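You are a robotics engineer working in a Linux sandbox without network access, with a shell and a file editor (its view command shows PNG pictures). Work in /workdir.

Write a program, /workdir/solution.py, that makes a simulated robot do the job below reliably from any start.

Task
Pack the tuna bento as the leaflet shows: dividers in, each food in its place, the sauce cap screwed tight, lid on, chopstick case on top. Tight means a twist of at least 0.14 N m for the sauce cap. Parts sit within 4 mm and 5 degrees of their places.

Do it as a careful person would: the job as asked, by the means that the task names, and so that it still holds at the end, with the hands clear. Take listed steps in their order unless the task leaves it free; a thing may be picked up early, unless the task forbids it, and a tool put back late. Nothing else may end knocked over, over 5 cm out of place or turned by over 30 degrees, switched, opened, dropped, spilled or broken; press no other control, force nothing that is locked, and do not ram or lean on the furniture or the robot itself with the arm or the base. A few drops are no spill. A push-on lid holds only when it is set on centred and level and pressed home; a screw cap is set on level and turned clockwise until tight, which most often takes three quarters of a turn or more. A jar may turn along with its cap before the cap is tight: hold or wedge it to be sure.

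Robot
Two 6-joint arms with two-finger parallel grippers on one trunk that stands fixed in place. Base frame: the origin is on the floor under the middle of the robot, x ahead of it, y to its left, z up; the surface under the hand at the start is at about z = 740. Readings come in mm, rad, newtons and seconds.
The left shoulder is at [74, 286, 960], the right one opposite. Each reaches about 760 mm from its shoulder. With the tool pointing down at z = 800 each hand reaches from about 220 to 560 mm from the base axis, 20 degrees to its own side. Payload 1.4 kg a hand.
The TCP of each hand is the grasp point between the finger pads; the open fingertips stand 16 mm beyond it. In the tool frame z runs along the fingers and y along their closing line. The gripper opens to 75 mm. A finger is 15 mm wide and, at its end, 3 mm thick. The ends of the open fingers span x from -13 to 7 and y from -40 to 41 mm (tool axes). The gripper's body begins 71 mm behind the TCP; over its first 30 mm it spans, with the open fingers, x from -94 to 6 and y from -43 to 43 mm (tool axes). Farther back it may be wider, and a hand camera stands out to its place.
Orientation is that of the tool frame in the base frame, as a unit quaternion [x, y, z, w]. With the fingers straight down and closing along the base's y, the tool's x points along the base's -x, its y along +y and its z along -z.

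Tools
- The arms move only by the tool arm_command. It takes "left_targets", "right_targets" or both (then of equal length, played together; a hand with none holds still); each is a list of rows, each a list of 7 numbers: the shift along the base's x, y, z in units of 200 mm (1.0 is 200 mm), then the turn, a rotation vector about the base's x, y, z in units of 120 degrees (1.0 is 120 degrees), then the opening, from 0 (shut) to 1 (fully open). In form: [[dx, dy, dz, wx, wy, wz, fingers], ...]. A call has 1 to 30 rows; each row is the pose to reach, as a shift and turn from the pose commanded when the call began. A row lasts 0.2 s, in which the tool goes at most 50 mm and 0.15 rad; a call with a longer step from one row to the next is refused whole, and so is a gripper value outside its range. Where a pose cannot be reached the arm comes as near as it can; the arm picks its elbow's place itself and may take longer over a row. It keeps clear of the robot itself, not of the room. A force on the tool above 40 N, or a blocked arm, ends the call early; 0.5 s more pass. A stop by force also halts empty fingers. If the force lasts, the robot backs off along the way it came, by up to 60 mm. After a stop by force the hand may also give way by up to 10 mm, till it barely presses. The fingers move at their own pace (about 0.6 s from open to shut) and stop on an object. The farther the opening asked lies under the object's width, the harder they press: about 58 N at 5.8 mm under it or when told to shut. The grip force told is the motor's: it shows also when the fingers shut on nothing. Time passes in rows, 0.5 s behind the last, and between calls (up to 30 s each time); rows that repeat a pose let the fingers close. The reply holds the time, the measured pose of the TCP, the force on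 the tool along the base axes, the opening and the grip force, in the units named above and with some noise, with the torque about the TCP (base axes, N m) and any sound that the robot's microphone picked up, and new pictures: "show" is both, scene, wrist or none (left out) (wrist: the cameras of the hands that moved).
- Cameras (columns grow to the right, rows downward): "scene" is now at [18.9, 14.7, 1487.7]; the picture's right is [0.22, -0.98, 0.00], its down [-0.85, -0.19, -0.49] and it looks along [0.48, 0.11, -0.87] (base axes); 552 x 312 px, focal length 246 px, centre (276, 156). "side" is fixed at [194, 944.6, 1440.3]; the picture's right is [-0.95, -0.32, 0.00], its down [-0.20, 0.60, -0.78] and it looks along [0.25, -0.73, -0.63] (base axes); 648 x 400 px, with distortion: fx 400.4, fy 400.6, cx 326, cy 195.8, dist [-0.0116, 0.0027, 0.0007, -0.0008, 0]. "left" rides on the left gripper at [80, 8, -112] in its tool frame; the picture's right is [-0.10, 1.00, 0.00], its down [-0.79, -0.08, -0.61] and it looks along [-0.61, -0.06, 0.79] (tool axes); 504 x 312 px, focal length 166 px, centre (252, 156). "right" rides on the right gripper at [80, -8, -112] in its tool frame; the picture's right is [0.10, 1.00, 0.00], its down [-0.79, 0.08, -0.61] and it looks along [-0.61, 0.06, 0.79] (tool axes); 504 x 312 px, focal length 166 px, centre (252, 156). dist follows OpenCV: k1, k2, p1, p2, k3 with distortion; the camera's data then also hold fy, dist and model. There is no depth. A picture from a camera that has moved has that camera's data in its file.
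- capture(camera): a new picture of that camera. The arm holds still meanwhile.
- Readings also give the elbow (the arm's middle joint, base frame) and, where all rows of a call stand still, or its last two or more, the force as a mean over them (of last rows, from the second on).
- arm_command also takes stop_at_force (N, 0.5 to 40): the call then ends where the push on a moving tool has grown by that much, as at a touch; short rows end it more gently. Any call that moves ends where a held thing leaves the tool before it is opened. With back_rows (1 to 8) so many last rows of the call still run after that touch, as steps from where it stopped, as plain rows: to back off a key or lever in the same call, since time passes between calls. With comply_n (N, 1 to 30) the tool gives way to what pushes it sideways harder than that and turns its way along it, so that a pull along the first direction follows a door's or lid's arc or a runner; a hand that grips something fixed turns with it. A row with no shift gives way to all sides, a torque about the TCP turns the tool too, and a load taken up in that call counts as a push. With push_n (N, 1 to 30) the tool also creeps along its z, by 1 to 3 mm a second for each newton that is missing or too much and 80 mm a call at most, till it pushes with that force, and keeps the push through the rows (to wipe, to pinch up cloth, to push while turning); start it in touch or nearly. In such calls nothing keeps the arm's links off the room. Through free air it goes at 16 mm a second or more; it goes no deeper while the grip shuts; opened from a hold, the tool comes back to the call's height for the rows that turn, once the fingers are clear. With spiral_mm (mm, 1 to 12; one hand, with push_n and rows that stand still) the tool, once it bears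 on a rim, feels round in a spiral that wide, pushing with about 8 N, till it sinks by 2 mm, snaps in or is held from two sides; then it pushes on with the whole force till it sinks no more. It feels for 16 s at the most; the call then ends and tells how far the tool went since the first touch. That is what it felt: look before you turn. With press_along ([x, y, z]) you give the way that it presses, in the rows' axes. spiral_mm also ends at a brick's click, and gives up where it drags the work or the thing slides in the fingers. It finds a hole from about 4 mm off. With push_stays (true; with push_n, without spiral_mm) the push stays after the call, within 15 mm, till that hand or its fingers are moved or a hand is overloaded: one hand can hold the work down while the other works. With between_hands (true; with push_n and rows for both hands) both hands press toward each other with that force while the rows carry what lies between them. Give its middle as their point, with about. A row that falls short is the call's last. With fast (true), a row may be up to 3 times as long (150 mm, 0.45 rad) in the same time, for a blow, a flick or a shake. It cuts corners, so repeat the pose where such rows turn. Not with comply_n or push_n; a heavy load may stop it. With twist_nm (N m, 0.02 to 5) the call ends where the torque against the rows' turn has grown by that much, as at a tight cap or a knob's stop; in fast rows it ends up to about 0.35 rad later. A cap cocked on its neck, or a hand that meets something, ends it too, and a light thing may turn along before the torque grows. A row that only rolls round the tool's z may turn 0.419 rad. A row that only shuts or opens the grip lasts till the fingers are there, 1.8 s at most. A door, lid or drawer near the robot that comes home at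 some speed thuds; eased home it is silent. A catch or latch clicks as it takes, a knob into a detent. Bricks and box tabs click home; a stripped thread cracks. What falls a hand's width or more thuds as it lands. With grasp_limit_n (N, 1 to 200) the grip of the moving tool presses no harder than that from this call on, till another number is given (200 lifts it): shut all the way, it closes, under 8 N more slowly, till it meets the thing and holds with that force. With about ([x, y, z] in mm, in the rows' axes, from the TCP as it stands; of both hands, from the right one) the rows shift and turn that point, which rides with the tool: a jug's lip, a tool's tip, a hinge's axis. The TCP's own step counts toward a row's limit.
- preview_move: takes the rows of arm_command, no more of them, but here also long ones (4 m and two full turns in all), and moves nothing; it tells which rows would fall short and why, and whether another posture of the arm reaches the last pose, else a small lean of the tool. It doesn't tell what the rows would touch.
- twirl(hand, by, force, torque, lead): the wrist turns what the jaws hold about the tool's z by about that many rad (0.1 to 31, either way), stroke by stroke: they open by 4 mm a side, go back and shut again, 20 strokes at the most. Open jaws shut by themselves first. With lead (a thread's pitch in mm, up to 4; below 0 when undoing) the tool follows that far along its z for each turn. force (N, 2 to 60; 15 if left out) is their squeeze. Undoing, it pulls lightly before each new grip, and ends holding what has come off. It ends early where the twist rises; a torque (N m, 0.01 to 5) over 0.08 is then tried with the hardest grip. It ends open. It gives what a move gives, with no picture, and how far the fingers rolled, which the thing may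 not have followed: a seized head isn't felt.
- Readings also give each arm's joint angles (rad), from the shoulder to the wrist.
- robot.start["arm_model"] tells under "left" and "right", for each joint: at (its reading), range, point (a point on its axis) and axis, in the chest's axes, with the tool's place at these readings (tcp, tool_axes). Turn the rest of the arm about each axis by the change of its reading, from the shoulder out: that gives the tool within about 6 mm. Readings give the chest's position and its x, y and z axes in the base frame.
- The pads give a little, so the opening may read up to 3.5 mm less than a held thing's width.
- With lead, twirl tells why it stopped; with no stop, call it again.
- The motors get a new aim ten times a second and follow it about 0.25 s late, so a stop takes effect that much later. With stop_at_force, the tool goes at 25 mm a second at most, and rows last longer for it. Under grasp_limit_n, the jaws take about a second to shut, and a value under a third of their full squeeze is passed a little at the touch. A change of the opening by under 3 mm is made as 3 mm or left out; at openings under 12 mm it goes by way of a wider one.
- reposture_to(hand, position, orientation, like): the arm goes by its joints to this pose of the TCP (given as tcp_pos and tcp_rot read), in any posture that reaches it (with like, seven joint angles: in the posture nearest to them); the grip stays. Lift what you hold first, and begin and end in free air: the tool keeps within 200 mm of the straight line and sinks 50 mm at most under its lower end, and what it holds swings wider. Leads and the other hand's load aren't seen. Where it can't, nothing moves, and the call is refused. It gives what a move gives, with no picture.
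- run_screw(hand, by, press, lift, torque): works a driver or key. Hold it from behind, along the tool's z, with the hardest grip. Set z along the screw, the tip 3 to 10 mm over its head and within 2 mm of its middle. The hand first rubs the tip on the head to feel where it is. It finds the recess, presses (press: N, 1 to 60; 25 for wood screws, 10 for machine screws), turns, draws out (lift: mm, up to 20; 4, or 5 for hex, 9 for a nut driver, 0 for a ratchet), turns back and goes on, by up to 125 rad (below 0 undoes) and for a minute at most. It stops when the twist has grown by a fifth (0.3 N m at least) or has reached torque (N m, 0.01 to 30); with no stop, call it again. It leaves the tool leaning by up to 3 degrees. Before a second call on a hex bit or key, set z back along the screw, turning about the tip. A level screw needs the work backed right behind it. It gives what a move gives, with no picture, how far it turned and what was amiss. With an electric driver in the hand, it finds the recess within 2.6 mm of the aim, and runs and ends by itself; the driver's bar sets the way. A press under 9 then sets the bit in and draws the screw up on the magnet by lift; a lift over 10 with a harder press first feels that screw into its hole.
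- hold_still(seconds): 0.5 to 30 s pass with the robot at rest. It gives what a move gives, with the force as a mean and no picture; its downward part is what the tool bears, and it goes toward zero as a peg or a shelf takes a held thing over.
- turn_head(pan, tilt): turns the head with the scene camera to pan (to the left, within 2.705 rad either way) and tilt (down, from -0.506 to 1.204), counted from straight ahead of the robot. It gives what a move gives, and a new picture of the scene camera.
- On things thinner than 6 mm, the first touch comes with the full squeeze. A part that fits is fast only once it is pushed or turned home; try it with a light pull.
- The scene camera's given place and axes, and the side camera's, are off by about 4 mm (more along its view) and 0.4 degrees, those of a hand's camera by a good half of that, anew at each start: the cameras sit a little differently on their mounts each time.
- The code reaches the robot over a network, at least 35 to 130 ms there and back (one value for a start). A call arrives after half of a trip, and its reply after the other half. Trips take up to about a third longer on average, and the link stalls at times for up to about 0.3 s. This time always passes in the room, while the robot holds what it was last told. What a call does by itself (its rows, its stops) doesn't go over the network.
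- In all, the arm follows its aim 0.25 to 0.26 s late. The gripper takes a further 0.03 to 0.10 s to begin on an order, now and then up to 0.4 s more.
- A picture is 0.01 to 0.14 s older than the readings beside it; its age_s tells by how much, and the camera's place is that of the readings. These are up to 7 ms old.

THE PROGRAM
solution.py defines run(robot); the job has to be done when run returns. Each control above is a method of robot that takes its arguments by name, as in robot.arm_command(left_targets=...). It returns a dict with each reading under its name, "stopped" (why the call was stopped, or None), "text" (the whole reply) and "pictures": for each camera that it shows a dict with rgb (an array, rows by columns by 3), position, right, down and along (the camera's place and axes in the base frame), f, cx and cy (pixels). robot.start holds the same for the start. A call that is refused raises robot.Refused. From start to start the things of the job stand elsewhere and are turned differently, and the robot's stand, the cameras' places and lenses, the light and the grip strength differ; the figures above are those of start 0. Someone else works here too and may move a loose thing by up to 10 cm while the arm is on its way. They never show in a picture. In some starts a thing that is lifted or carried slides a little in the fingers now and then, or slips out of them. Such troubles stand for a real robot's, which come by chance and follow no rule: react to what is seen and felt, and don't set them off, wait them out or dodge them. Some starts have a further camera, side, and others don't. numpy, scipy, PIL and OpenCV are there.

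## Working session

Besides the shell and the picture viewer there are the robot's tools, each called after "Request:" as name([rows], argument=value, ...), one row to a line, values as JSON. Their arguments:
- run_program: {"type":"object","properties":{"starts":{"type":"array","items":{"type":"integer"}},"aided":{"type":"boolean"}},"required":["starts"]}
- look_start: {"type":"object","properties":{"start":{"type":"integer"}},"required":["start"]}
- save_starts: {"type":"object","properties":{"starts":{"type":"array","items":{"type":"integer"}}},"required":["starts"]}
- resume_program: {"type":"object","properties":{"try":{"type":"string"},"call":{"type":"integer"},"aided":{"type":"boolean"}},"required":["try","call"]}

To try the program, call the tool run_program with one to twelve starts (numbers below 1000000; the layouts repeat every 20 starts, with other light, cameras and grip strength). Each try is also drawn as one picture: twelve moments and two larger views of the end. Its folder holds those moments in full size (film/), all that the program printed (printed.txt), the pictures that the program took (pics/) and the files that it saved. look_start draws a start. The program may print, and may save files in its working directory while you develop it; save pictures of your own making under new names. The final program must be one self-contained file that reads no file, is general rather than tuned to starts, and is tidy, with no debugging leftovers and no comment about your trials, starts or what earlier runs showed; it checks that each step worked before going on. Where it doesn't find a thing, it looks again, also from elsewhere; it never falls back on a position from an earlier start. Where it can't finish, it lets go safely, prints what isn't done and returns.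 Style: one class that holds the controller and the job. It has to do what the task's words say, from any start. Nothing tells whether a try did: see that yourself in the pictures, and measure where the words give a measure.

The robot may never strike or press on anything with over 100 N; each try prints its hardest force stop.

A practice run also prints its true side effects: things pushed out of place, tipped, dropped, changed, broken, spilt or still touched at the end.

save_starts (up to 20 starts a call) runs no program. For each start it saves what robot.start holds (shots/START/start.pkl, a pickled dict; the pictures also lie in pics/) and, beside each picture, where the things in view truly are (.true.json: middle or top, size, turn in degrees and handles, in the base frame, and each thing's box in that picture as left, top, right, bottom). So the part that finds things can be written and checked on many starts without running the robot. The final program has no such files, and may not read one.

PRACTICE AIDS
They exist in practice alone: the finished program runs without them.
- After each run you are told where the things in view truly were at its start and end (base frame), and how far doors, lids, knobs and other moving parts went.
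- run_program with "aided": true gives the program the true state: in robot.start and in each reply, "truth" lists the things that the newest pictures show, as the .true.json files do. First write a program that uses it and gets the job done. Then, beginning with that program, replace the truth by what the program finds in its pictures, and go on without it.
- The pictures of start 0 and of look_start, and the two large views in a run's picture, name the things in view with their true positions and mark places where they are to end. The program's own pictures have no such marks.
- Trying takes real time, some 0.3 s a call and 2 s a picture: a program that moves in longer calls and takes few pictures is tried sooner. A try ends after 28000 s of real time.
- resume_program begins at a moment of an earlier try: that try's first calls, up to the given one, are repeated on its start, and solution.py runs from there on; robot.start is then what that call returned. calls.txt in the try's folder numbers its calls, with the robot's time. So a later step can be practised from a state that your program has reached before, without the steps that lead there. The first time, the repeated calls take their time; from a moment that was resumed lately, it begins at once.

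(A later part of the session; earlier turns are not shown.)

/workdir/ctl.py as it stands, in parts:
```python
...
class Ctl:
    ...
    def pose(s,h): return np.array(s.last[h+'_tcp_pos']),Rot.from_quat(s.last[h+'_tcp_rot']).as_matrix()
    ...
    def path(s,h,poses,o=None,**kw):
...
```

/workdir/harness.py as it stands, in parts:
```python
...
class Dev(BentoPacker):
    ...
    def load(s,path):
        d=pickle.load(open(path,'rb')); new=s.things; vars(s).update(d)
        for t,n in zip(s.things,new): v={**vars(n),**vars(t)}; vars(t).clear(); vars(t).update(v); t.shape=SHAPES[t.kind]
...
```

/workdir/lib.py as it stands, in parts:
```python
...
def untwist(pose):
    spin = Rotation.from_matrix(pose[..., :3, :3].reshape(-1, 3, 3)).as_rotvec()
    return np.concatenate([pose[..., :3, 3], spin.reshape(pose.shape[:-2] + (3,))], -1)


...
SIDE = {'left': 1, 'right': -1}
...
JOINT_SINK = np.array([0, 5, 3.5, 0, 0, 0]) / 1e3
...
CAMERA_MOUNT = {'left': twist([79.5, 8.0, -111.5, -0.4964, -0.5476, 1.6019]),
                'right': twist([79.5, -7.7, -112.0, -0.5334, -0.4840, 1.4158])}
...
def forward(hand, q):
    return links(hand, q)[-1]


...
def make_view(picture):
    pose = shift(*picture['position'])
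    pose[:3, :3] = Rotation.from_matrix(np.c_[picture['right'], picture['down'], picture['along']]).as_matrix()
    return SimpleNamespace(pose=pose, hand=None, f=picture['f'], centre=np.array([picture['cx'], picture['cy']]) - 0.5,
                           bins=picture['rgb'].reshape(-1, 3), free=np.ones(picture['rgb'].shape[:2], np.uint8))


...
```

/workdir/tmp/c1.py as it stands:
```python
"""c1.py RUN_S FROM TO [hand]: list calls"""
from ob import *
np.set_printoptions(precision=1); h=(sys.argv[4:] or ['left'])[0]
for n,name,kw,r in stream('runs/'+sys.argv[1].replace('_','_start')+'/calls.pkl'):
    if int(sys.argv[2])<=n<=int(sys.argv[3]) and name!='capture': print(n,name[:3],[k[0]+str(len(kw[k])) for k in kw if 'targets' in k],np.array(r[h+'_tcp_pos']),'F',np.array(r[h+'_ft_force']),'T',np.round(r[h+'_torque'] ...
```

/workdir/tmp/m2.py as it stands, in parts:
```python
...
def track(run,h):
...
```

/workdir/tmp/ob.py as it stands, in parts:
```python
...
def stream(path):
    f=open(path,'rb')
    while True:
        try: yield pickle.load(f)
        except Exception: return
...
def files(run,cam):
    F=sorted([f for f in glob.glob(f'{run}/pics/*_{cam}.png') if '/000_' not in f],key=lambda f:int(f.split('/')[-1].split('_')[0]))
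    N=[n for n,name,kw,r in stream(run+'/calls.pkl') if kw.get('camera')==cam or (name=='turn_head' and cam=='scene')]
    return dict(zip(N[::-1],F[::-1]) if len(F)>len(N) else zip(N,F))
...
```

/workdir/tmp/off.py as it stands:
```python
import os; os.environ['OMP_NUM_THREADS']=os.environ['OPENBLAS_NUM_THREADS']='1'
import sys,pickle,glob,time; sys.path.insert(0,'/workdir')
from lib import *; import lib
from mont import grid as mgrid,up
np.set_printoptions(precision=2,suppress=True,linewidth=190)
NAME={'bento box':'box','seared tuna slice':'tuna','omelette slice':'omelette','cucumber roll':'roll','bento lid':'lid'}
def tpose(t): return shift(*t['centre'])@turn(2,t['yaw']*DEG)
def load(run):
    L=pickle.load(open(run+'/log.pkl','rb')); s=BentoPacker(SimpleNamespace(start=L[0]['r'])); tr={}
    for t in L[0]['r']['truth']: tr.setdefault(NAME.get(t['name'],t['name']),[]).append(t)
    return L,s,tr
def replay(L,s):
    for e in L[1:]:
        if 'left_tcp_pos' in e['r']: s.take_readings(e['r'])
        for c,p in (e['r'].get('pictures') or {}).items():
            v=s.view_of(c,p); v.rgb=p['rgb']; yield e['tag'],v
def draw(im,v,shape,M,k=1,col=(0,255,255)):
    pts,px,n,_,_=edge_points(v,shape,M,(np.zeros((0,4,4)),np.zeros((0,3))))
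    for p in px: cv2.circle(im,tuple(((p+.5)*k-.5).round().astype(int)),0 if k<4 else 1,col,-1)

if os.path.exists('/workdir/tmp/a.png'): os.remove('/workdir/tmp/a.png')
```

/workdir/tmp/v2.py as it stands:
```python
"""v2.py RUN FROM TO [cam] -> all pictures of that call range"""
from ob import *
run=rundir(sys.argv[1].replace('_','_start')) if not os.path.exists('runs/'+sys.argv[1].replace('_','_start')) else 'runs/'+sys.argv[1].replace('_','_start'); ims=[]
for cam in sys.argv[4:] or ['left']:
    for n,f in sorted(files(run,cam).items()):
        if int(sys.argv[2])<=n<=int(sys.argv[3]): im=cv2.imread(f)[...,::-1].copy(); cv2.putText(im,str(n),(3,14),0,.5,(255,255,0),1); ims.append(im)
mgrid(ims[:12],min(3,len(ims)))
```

View /workdir/tmp/a.png

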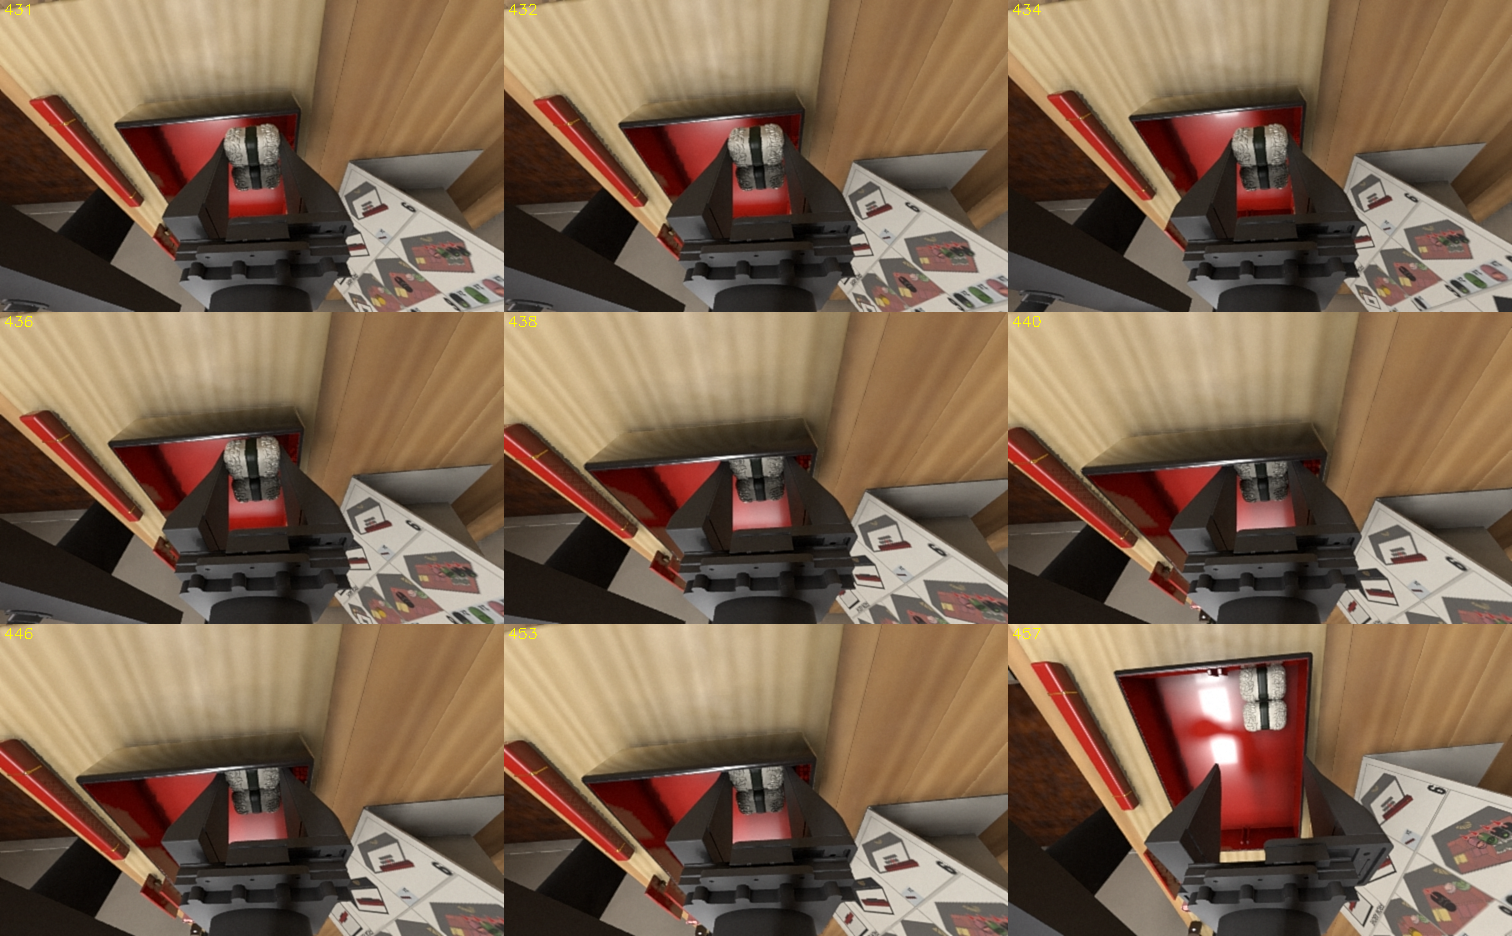

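```bash
cd /workdir && python tmp/c1.py 030_0 429 457 | cut -c1-220; cat tmp/o1.py | head -20; python tmp/o1.py 030_0 429 457 2>&1 | head -50
```

```text
429 arm ['l3'] [552.2 395.6 780.8] F [-7.5 -0.5  1.3] T [0.03, 0.04, 0.05] w 46.2 q6 -1.70
430 arm ['l8'] [549.4 394.5 832.3] F [-1.   0.6 -3.5] T [0.06, -0.07, 0.0] w 46.1 q6 -1.70
433 arm ['l5'] [549.5 393.7 843.7] F [-1.4 -0.5 -3.1] T [0.09, -0.04, 0.03] w 46.1 q6 -1.70
435 arm ['l5'] [548.4 399.2 820.5] F [ 1.7 -0.9  1.5] T [0.07, 0.07, 0.03] w 46.1 q6 -1.71
437 arm ['l7'] [548.9 399.1 790.1] F [ 1.3 -1.5  2.7] T [0.03, 0.09, 0.02] w 46.1 q6 -1.72
439 arm ['l6'] [548.3 396.1 782.7] F [ 7.7  0.9 -0.4] T [-0.12, 0.03, -0.08] w 46.1 q6 -1.70
441 arm ['l3'] [548.5 396.1 783.5] F [ 2.7  1.5 -2.7] T [-0.08, -0.02, -0.05] w 46.1 q6 -1.69
442 arm ['l3'] [548.9 396.2 784.2] F [ 7.9  1.2 -2.7] T [-0.08, 0.05, 0.06] w 46.1 q6 -1.70
443 arm ['l3'] [549.  396.2 784.5] F [ 5.1  1.4 -2.8] T [-0.06, 0.03, 0.12] w 46.1 q6 -1.70
444 arm ['l3'] [551.6 396.2 791.3] F [ 8.3  0.8 -3.2] T [-0.06, 0.02, 0.08] w 46.1 q6 -1.70
445 arm ['l3'] [549.5 396.1 787.2] F [0.5 0.4 1.8] T [-0.07, 0.05, -0.04] w 46.1 q6 -1.69
447 arm ['l3'] [548.8 396.  784.4] F [-4.4  0.1  0.7] T [-0.07, 0.01, 0.06] w 46.1 q6 -1.70
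448 arm ['l3'] [549.3 396.1 786.1] F [ 7.4  1.3 -2.8] T [-0.08, 0.0, 0.06] w 46.1 q6 -1.70
449 arm ['l3'] [549.4 396.3 786.3] F [ 4.5 -0.2 -3. ] T [-0.04, -0.01, 0.08] w 46.1 q6 -1.70
450 arm ['l3'] [549.5 396.2 786.6] F [ 5.  -0.2 -3.2] T [-0.06, -0.04, 0.06] w 46.1 q6 -1.70
451 arm ['l3'] [549.6 396.4 786.7] F [ 1.2 -0.5 -3.6] T [-0.07, -0.08, 0.1] w 46.1 q6 -1.70
452 arm ['l3'] [550.8 396.8 790.3] F [ 8.   0.2 -4.2] T [-0.07, -0.02, 0.1] w 46.1 q6 -1.70
454 arm ['l3'] [553.  400.9 798.5] F [ 5.8  0.9 -1. ] T [-0.08, 0.02, 0.11] w 54.1 q6 -1.70
455 arm ['l8'] [551.5 401.2 853.2] F [ 1.1  0.2 -3.2] T [-0.05, -0.08, 0.06] w 54.1 q6 -1.70
456 arm ['l7'] [543.6 331.4 853.5] F [12.   0.9 -0.5] T [-0.12, 0.08, -0.1] w 75.0 q6 -1.50
"""o1.py RUN_START kind FROM TO -> list observations"""
from ob import *
np.set_printoptions(precision=1)
U=np.array([1,1,1,57.3,57.3,57.3])
for o in stream('runs/'+sys.argv[1].replace('_','_start')+'/obs.pkl'):
    if sys.argv[2] in o['kind'] and int(sys.argv[3])<=o['n']<=int(sys.argv[4]): print(o['n'],o['kind'][:5],o['held'] or '-','%.2f %.2f'%o['stats'],'' if o['ok'] else 'FAIL',str(untwist(inv(o['M0'])@o['M1'])*U).replace('  ',' '),'sd',str(np.sqrt(np.diag(o['cov']))*U).replace('  ',' '))
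```

```bash
cd /workdir && cat tmp/m2.py; python tmp/m2.py 030_0 433 456
```

```text
import sys; sys.path.insert(0,'tmp')
from ob import *
np.set_printoptions(precision=3,suppress=True,linewidth=170)
def track(run,h):
    cmd=None; s=SIDE[h]
    for n,name,kw,r in stream(run+'/calls.pkl'):
        if name=='reposture_to' and kw['hand']==h:
            cmd=shift(*kw['position']); cmd[:3,:3]=Rotation.from_quat(kw['orientation']).as_matrix()
        if name=='arm_command' and h+'_targets' in kw and cmd is not None:
            row=np.array(kw[h+'_targets'][-1]); new=twist(np.r_[0,0,0,row[3:6]*120*DEG])@cmd; new[:3,3]=cmd[:3,3]+200*row[:3]; cmd=new
            a=r[h+'_joint angles']; q=np.array([-s*a[0],a[1],a[3],a[4],s*(a[5]-np.pi/2),s*a[6]])
            yield n,'arm',len(kw[h+'_targets']),inverse(h,cmd),q,r['t']
        if name=='capture' and kw['camera']==h:
            j=json.load(open(files(run,h)[n][:-3]+'json')); j=j.get('camera',j); j['rgb']=np.zeros((2,2,3)); yield n,'pic',0,None,inverse(h,make_view(j).pose@inv(CAMERA_MOUNT[h])),0
if __name__=='__main__':
    for n,k,rows,c,q,t in track('runs/'+sys.argv[1].replace('_','_start'),(sys.argv[4:] or ['left'])[0]):
        if int(sys.argv[2])<=n<=int(sys.argv[3]): print(n,k,rows,q[1:4],'' if c is None else f'cmd {c[1:4]} t {t}')
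433 arm 5 [1.04  0.805 1.333] cmd [1.006 0.792 1.338] t 706.8
434 pic 0 [1.046 0.793 1.339] 
435 arm 5 [1.058 0.859 1.265] cmd [1.077 0.879 1.244] t 708.5
436 pic 0 [1.061 0.853 1.268] 
437 arm 7 [1.084 0.932 1.164] cmd [1.105 0.946 1.149] t 710.5
438 pic 0 [1.088 0.924 1.167] 
439 arm 6 [1.08  0.976 1.117] cmd [1.073 0.983 1.104] t 712.4
440 pic 0 [1.085 0.968 1.121] 
441 arm 3 [1.08  0.974 1.119] cmd [1.037 0.983 1.104] t 713.6
442 arm 3 [1.079 0.976 1.117] cmd [1.031 0.983 1.104] t 714.7
443 arm 3 [1.079 0.974 1.117] cmd [1.026 0.983 1.104] t 715.9
444 arm 3 [1.063 0.976 1.115] cmd [1.021 0.983 1.104] t 717.0
445 arm 3 [1.065 0.988 1.107] cmd [1.097 0.983 1.104] t 718.2
446 pic 0 [1.069 0.981 1.11 ] 
447 arm 3 [1.073 0.986 1.108] cmd [1.097 0.983 1.104] t 719.5
448 arm 3 [1.068 0.988 1.107] cmd [1.027 0.983 1.104] t 720.6
449 arm 3 [1.068 0.988 1.107] cmd [1.024 0.983 1.104] t 721.8
450 arm 3 [1.068 0.986 1.107] cmd [1.021 0.983 1.104] t 722.9
451 arm 3 [1.068 0.986 1.108] cmd [1.018 0.983 1.104] t 724.1
452 arm 3 [1.061 0.988 1.107] cmd [1.015 0.983 1.104] t 725.2
453 pic 0 [1.064 0.981 1.11 ] 
454 arm 3 [1.045 0.988 1.107] cmd [1.015 0.983 1.104] t 726.5
455 arm 8 [1.002 0.852 1.292] cmd [0.962 0.842 1.297] t 728.6
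456 arm 7 [0.974 0.927 1.267] cmd [0.944 0.931 1.261] t 730.7
```

```bash
cd /workdir && cat > tmp/y2.py <<'EOF'
import sys; sys.path.insert(0,'tmp')
from m2 import *
np.set_printoptions(precision=2)
U=np.array([1,1,1,1e3,1e3,1e3])
for run in ('030_start0','030_start1','030_start2','030_start3','030_start9','029_start12'):
  for h in SIDE:
    D=[];last=None; s=SIDE[h]
    for n,name,kw,r in stream('runs/'+run+'/calls.pkl'):
        if name=='arm_command' and h+'_targets' in kw:
            a=r[h+'_joint angles']; T=forward(h,np.array([-s*a[0],a[1],a[3],a[4],s*(a[5]-np.pi/2),s*a[6]])); d=T[:3,3]-r[h+'_tcp_pos']; T[:3,3]=r[h+'_tcp_pos']; last=T
        if name=='capture' and kw['camera']==h and last is not None:
            j=json.load(open(files('runs/'+run,h)[n][:-3]+'json')); j=j.get('camera',j); j['rgb']=np.zeros((2,2,3)); P=make_view(j).pose@inv(CAMERA_MOUNT[h])
            D.append(np.r_[untwist(inv(last)@P)*U,(P-last)[:3,3],d]); last=None
    D=np.array(D); print(run,h,len(D),np.median(D,0),'mad',np.median(abs(D-np.median(D,0)),0)[:9])
EOF
python tmp/y2.py
```

```text
030_start0 left 175 [ 0.17  0.52 -0.04 -0.06  0.78  0.47  0.62  0.21  0.02 -0.02  0.02  0.  ] mad [0.22 0.17 0.12 0.64 0.6  0.59 0.11 0.12 0.11]
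030_start0 right 37 [-0.21 -0.29  0.1  -0.17  0.02  0.59  0.39 -0.18  0.04  0.04  0.    0.01] mad [0.15 0.15 0.15 0.41 0.62 0.36 0.13 0.07 0.14]
030_start1 left 92 [ 0.43 -0.31 -0.11  1.05  0.34 -1.73 -0.98 -0.27  0.04 -0.07  0.03 -0.05] mad [0.5  0.67 0.17 1.07 1.22 0.77 0.14 0.12 0.16]
030_start1 right 30 [ 0.1   0.26 -0.02 -0.84  0.69 -1.46 -0.51 -0.   -0.03  0.06  0.09  0.12] mad [0.35 0.25 0.16 1.88 1.02 0.71 0.1  0.13 0.12]
030_start2 left 63 [-0.46 -0.   -0.04  0.43  0.54 -1.01 -0.08  0.63  0.02 -0.03 -0.04 -0.06] mad [0.36 0.2  0.14 0.78 0.91 0.59 0.15 0.11 0.08]
030_start2 right 22 [-0.05  0.12  0.04  0.29 -0.   -1.06  0.14  0.26  0.02 -0.16 -0.06 -0.02] mad [0.17 0.09 0.16 0.98 1.1  0.44 0.08 0.12 0.07]
030_start3 left 70 [-0.42  0.23 -0.02 -0.32 -0.31 -1.65  0.29  0.76  0.11 -0.06  0.08 -0.03] mad [0.42 0.35 0.13 0.8  0.83 0.62 0.15 0.14 0.14]
030_start3 right 24 [-0.28 -0.35  0.19 -0.48 -1.03 -1.02  0.39  0.46  0.13 -0.03 -0.03  0.01] mad [0.21 0.18 0.17 0.86 0.87 0.82 0.11 0.1  0.13]
030_start9 left 87 [ 0.32  0.12 -0.06 -0.03  0.27  0.09 -0.76 -0.3   0.07 -0.01  0.03 -0.04] mad [0.39 0.57 0.11 0.73 0.52 0.62 0.19 0.16 0.09]
030_start9 right 43 [ 0.17  0.18 -0.12 -0.37  0.34 -0.07 -0.46 -0.02  0.03 -0.01 -0.06 -0.08] mad [0.18 0.19 0.11 0.49 0.67 0.67 0.11 0.1  0.1 ]
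029_start12 left 84 [-0.35  0.27 -0.07 -0.23 -0.37  0.59  0.58  0.75  0.05  0.05  0.01  0.  ] mad [0.65 0.45 0.13 0.84 1.17 0.58 0.23 0.15 0.11]
029_start12 right 23 [-0.16 -0.5   0.15  0.24 -0.24  0.59  0.57  0.29  0.19 -0.09  0.09 -0.02] mad [0.23 0.28 0.16 1.27 0.59 0.41 0.11 0.14 0.06]
```

```bash
cd /workdir && cat > tmp/m6.py <<'EOF'
import sys; sys.path.insert(0,'tmp')
from m2 import *
np.set_printoptions(precision=0); last=None; h=(sys.argv[4:] or ['left'])[0]
for n,k,rows,c,q,t in track('runs/'+sys.argv[1].replace('_','_start'),h):
    if k=='arm':
        if int(sys.argv[2])<=n<=int(sys.argv[3]): print(n,rows,'moved',(q-last)*1e3,'lead',(c+JOINT_SINK-q)*1e3,'tcp',np.round((forward(h,q)-forward(h,last))[:3,3],1).tolist())
        last=q
EOF
python tmp/m6.py 030_0 437 455; python tmp/m6.py 030_0 224 242;  python tmp/m6.py 030_0 535 552; python tmp/v2.py 030_9 290 331
```

```text
437 7 moved [   0.   26.   73. -101.   -3.   -3.] lead [  7.  26.  18. -15.  -9. -13.] tcp [0.1, -0.5, -30.8]
439 6 moved [-25.  -4.  44. -47.  56.  22.] lead [ -9.  -2.  10. -13.  21.  14.] tcp [-0.6, -3.0, -6.7]
441 3 moved [-1.  0. -2.  2.  5.  6.] lead [ -8. -38.  12. -15.  16.  11.] tcp [-0.1, 0.4, 0.7]
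442 3 moved [ 0. -1.  2. -2.  2. -7.] lead [ -8. -43.  10. -13.  16. -12.] tcp [0.3, 0.3, 0.1]
443 3 moved [ 0.  0. -2.  0.  0.  0.] lead [ -8. -48.  12. -13.  18. -12.] tcp [0.6, 0.1, 0.5]
444 3 moved [  0. -16.   2.  -2.   0.  -2.] lead [ -8. -37.  10. -11.  20. -10.] tcp [2.7, 0.3, 7.1]
445 3 moved [-2.  2. 12. -8.  3.  5.] lead [-6. 37. -2. -3. 20. 14.] tcp [-2.1, -0.7, -3.8]
447 3 moved [-2.  8. -2.  1.  4. -5.] lead [ -4.  29.   0.  -4.  20. -14.] tcp [-0.7, -0.4, -3.1]
448 3 moved [ 0. -5.  2. -1.  2.  0.] lead [ -4. -36.  -2.  -3.  23. -14.] tcp [0.5, 0.4, 2.0]
449 3 moved [0. 0. 0. 0. 0. 0.] lead [ -4. -39.  -2.  -3.  27. -14.] tcp [0.0, 0.0, 0.0]
450 3 moved [ 0.  0. -2.  0.  1.  0.] lead [ -4. -42.   0.  -3.  30. -14.] tcp [0.6, 0.2, 0.5]
451 3 moved [0. 0. 0. 1. 0. 0.] lead [ -4. -45.   0.  -4.  34. -14.] tcp [-0.2, -0.0, -0.0]
452 3 moved [ 0. -7.  2. -1.  4. -2.] lead [ -4. -41.  -2.  -3.  33. -12.] tcp [0.9, 0.7, 3.0]
454 3 moved [  0. -16.   0.   0.  22.   0.] lead [ -4. -25.  -2.  -3.  11. -12.] tcp [2.3, 3.9, 8.7]
455 8 moved [   0.  -43. -136.  185.    0.   -3.] lead [ -2. -35.  -7.   5.  14.  -9.] tcp [-1.2, -0.1, 54.4]
224 30 moved [ -265.   208.  -456.   252.   -40. -1605.] lead [ -6.  29. -21.  17.  -9. -30.] tcp [57.7, -32.0, 21.9]
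225 25 moved [ -178.   171.  -312.   144.   -23. -1135.] lead [ -2.  13.  -5.   6.  -0. -13.] tcp [87.9, -49.8, -4.2]
227 5 moved [  3.  10.  80. -80.  -9.  -1.] lead [  7.  27.  12. -15.  -6. -12.] tcp [-3.0, -0.4, -25.2]
229 3 moved [ 2.  0.  0.  0. 16. -9.] lead [  5.  27.  12. -15.  11. -10.] tcp [-0.1, 3.6, 0.5]
230 3 moved [  0.   2.  -5.  -2. -10.   9.] lead [  5.  25. -15. -13. -11.  15.] tcp [1.3, -1.5, -0.1]
231 3 moved [ 0. -2.  0. -1.  7.  0.] lead [  5.  27. -15. -12.  14.  15.] tcp [0.4, 1.2, 1.2]
233 3 moved [0. 2. 0. 8. 3. 1.] lead [  5.  25. -15.  12.  13.  14.] tcp [-2.3, 0.2, -0.8]
234 3 moved [ 0.  0. -4.  2. -9.  0.] lead [  5.  25. -18.  10. -11.  14.] tcp [0.8, -1.4, 0.7]
236 7 moved [  9.  30.  63. -92. -21. -12.] lead [  7.  25.  19. -18.  -7. -13.] tcp [-0.2, 0.8, -30.8]
238 5 moved [-12.   0.  26. -42.  48.  11.] lead [ -7.  30.  16. -12.  15.  10.] tcp [2.1, 2.4, -4.7]
240 3 moved [-11.   3.   0.   0.  38.  15.] lead [ -6.  27.  16. -12.  12.  10.] tcp [-0.8, 0.9, 0.2]
242 3 moved [ 0.  0.  7. -7.  2.  0.] lead [-6. 27.  9. -5. 10. 10.] tcp [-0.5, 0.3, -1.6]
535 6 moved [  23.   45. -129.  104.  -51.  -23.] lead [  6.  29. -12.   6.  -8. -12.] tcp [0.9, 2.8, 9.1]
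538 5 moved [ -12.  -10.  121. -115.   39.   14.] lead [ -9. -27.  10. -15.  15.  11.] tcp [-1.0, 0.6, -24.3]
540 3 moved [ -4.   1. -20.   0.  12.   2.] lead [ -8. -28. -11. -15.  11.  14.] tcp [5.1, 0.6, 5.0]
541 3 moved [  0.  -1.   0.  16. -10.   3.] lead [ -8. -27. -11.   5. -13.  11.] tcp [-3.7, -2.1, 0.1]
543 7 moved [   5.   19.   91. -119.   -7.  -10.] lead [  4.  31.  16. -11.  -9. -13.] tcp [1.7, 1.5, -32.3]
546 4 moved [-12.   0.  33. -26.  29.  14.] lead [ -9.  24.  13. -21.  18.  13.] tcp [-3.1, -1.4, -7.0]
548 3 moved [-22.   0.   2. -17.  63.  17.] lead [-6. 24. 11. -9. 14. 14.] tcp [3.9, -0.1, 2.5]
549 3 moved [0. 0. 0. 7. 0. 0.] lead [-6. 24. 11. 13. 20. 18.] tcp [-1.7, -0.1, 0.0]
551 3 moved [ 0.  0.  7. -2.  4.  2.] lead [-6. 24.  4. 15. 16. 16.] tcp [-1.7, 0.5, -1.5]
552 8 moved [  -2.  -33. -154.  194.    1.    1.] lead [ -6. -31. -17.   9.  12.  13.] tcp [-0.5, -0.9, 54.5]
```

View /workdir/tmp/a.png

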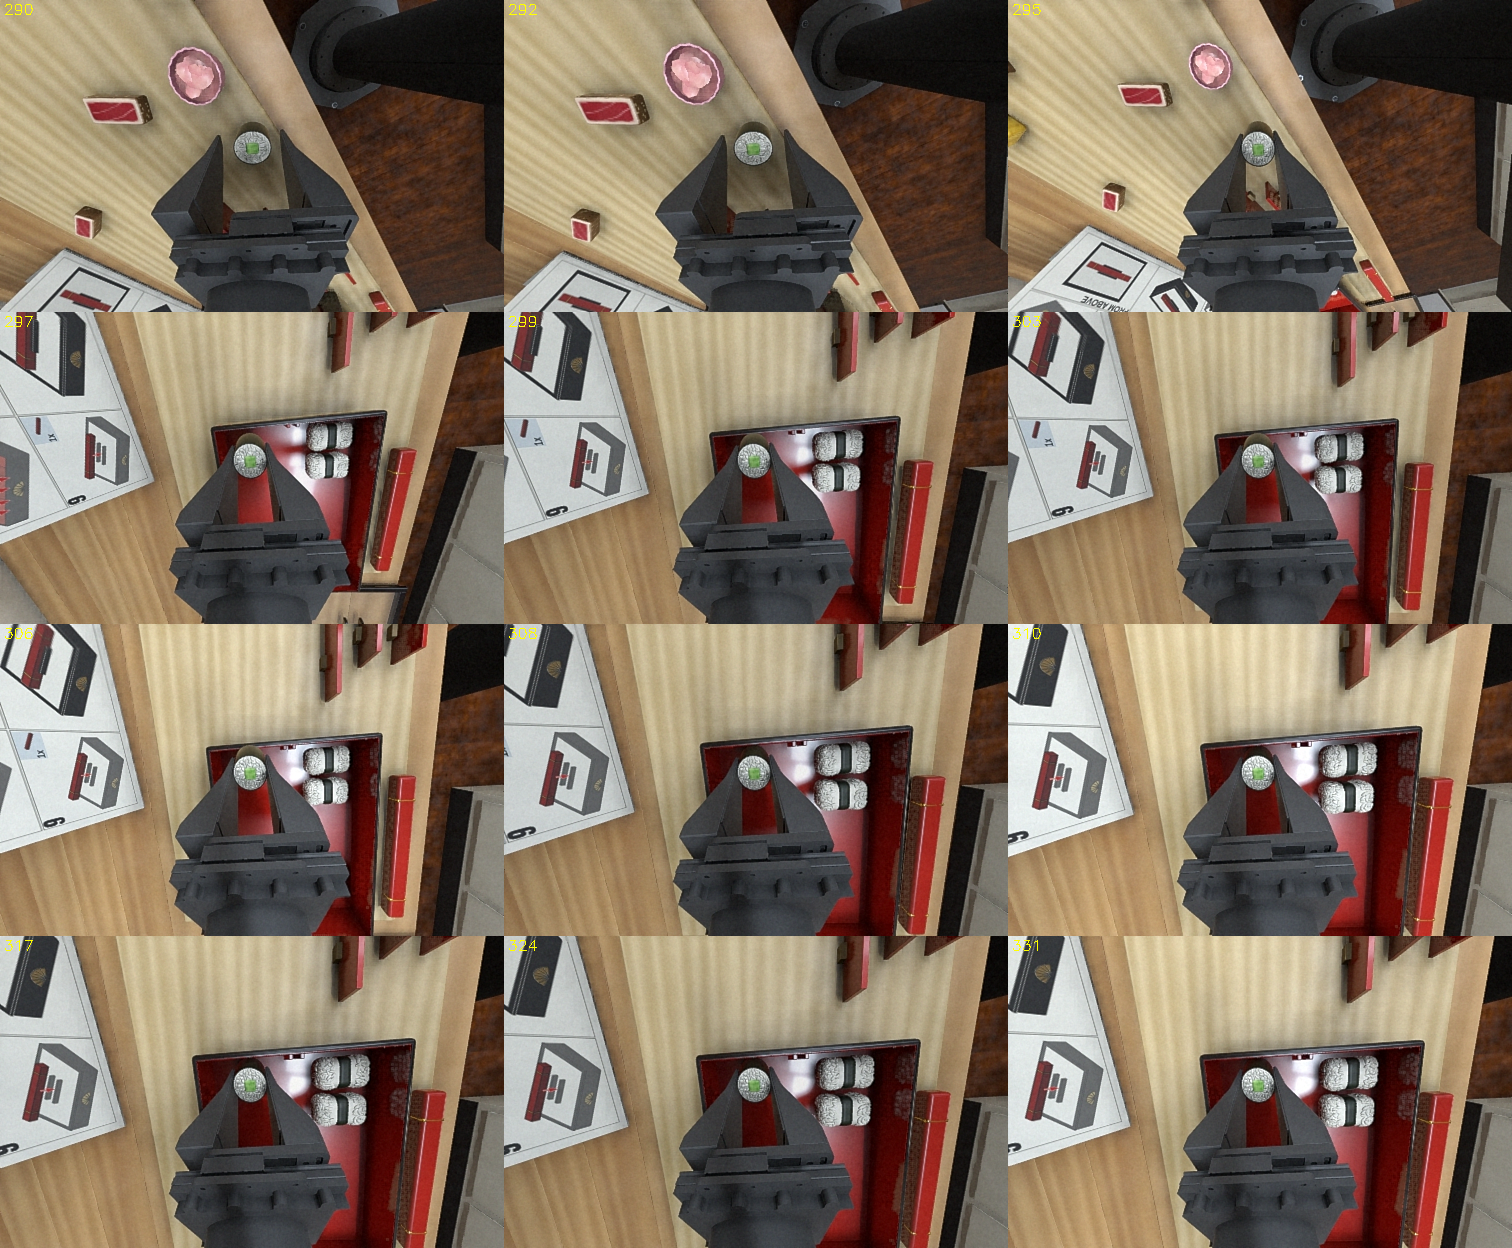

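```bash
cd /workdir && cat > tmp/o2.py <<'EOF'
"""o2.py RUN_START FROM TO -> held things in the tool frame"""
from ob import *
np.set_printoptions(precision=1)
U=np.array([1,1,1,57.3,57.3,57.3]); first=None
for o in stream('runs/'+sys.argv[1].replace('_','_start')+'/obs.pkl'):
    if o['held']==o['hand'] and int(sys.argv[2])<=o['n']<=int(sys.argv[3]):
        A,B=(CAMERA_MOUNT[o['hand']]@o[k] for k in('M0','M1'))
        if first is None or o['n']>last+25 or kind!=o['kind']: first=A; print('--',o['kind'],A[:3,3],'w',o['width'])
        last=o['n']; kind=o['kind']; print(o['n'],'%.2f %.2f'%o['stats'],'' if o['ok'] else 'FAIL',(B-first)[:3,3],untwist(B@inv(first))[3:]*57.3)
EOF
python tmp/o2.py 030_0 215 245; python tmp/o2.py 030_0 425 457;  python tmp/o2.py 030_0 530 556; python tmp/o2.py 030_9 190 331
```

```text
-- rice ball [-3.7  0.4  5.1] w 45.1
223 0.77 0.84  [0.8 0.2 1.9] [-0.2  2.2 -0. ]
226 0.54 0.73  [0.7 0.3 1.7] [-0.2  2.8 -0. ]
228 0.58 0.76  [0.6 0.3 1.6] [-0.2  3.2 -0. ]
232 0.59 0.77  [0.2 0.2 1.7] [-0.1  3.1 -0. ]
235 0.58 0.77  [0.2 0.2 1.8] [-0.1  3.7 -0. ]
237 0.73 0.75  [-1.3  0.2  0.3] [-0.1  1.4 -0. ]
239 0.46 0.87  [-3.1  0.1  2.1] [-0.1 -1.2 -0. ]
241 0.53 0.86  [-3.7  0.1  2.1] [-0.1 -0.5 -0. ]
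-- rice ball [-3.4  0.4  7.5] w 46.1
432 0.71 0.77  [0.8 0.3 1.2] [-0.2  0.7 -0. ]
434 0.71 0.77  [0.9 0.3 2.7] [-0.2  2.2 -0. ]
436 0.76 0.72  [0.9 0.2 2.5] [-0.2  2.4 -0. ]
438 0.79 0.84  [-1.7  0.1  1.8] [-0.1 -0.9 -0. ]
440 0.80 0.84  [-2.2  0.   4.1] [-0.  -0.2 -0. ]
446 0.81 0.84  [-3.2 -0.1  4.7] [ 0.1 -1.5 -0. ]
453 0.82 0.82  [-3.2 -0.1  4.9] [ 0.1 -1.4 -0. ]
-- rice ball [-3.9  0.4 17.3] w 45.8
534 0.63 0.83  [1.5 0.6 1.6] [-0.9  3.3 -0. ]
537 0.65 0.81  [0.8 0.5 1.1] [-0.9  1.6 -0. ]
539 0.75 0.73  [0.1 0.4 3.1] [-0.7  1.2 -0. ]
542 0.76 0.86  [0.  0.4 3.6] [-0.7  1.5 -0. ]
545 0.81 0.70  [-0.7  0.3  2.5] [-0.6  0.  -0. ]
547 0.73 0.79  [-2.9  0.2  4.7] [-0.4 -4.2  0. ]
550 0.78 0.73  [-2.9  0.1  4.7] [-0.3 -4.   0. ]
-- rice ball [-1.1 -1.2  5.4] w 46.8
196 0.80 0.77  [0.3 0.2 0.6] [-0.1  0.6 -0. ]
199 0.83 0.86  [0.5 0.1 1.3] [-0.1  1.6 -0. ]
201 0.84 0.85  [0.  0.1 1.7] [-0.   0.2 -0. ]
203 0.85 0.88  [-0.3  0.1  2.3] [-0.  1. -0.]
205 0.86 0.81  [-0.5  0.1  1.5] [ 0.   0.7 -0. ]
207 0.79 0.86  [-1.   0.1  1.6] [ 0.   0.3 -0. ]
209 0.76 0.81  [-1.5  0.1  2. ] [ 0.  -0.8 -0. ]
231 0.48 0.72  [-0.2 -0.2  6.9] [-27.7  31.8 -85.2]
234 0.73 0.76  [-0.4  0.4  6.3] [-28.6  30.5 -86. ]
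251 0.87 0.80  [1.6 0.2 2.6] [  0.3  -0.8 -90. ]
253 0.70 0.88  [1.6 0.2 2.7] [  0.2  -0.7 -90. ]
269 0.83 0.84  [0.2 0.1 2.1] [  1.6   0.4 180. ]
272 0.78 0.88  [0.3 0.1 2.5] [  3.5   0.5 180. ]
274 0.78 0.89  [-0.7  0.1  3. ] [  0.4   0.5 180. ]
276 0.82 0.89  [-0.9  0.2  3.1] [ -0.3   0.5 180. ]
278 0.77 0.90  [-0.8  0.2  3.3] [  0.3   0.5 180. ]
280 0.80 0.91  [-1.   0.2  3.1] [  0.1   0.5 180. ]
-- roll [ 2.  -1.1  8.4] w 26.3
295 0.14 0.46 FAIL [0. 0. 0.] [-0. -0.  0.]
295 0.17 0.57  [-8.1  2.2  7.6] [ -1.6 -12.6  -0.2]
297 0.21 0.74  [-13.1   1.7  11.2] [ -1.6 -19.3  -0. ]
299 0.21 0.84  [-15.3   0.7  13. ] [ -1.1 -21.3   0.1]
303 0.35 0.81 FAIL [-15.3   0.7  13. ] [ -1.1 -21.3   0.1]
303 0.43 0.91  [-17.8  -2.   17.2] [ -0.3 -21.2   0.4]
306 0.43 0.90  [-17.9  -2.2  17.7] [ -0.1 -20.9   0.5]
308 0.57 0.87  [-18.9  -2.3  19. ] [  0.1 -21.    0.5]
310 0.56 0.85  [-18.8  -2.4  18.9] [  0.3 -20.8   0.6]
317 0.59 0.88  [-18.6  -2.4  18.7] [  0.4 -20.6   0.6]
324 0.54 0.85  [-18.4  -2.4  18.5] [  0.5 -20.6   0.7]
331 0.49 0.84  [-18.4  -2.5  18.5] [  0.6 -20.6   0.7]
```

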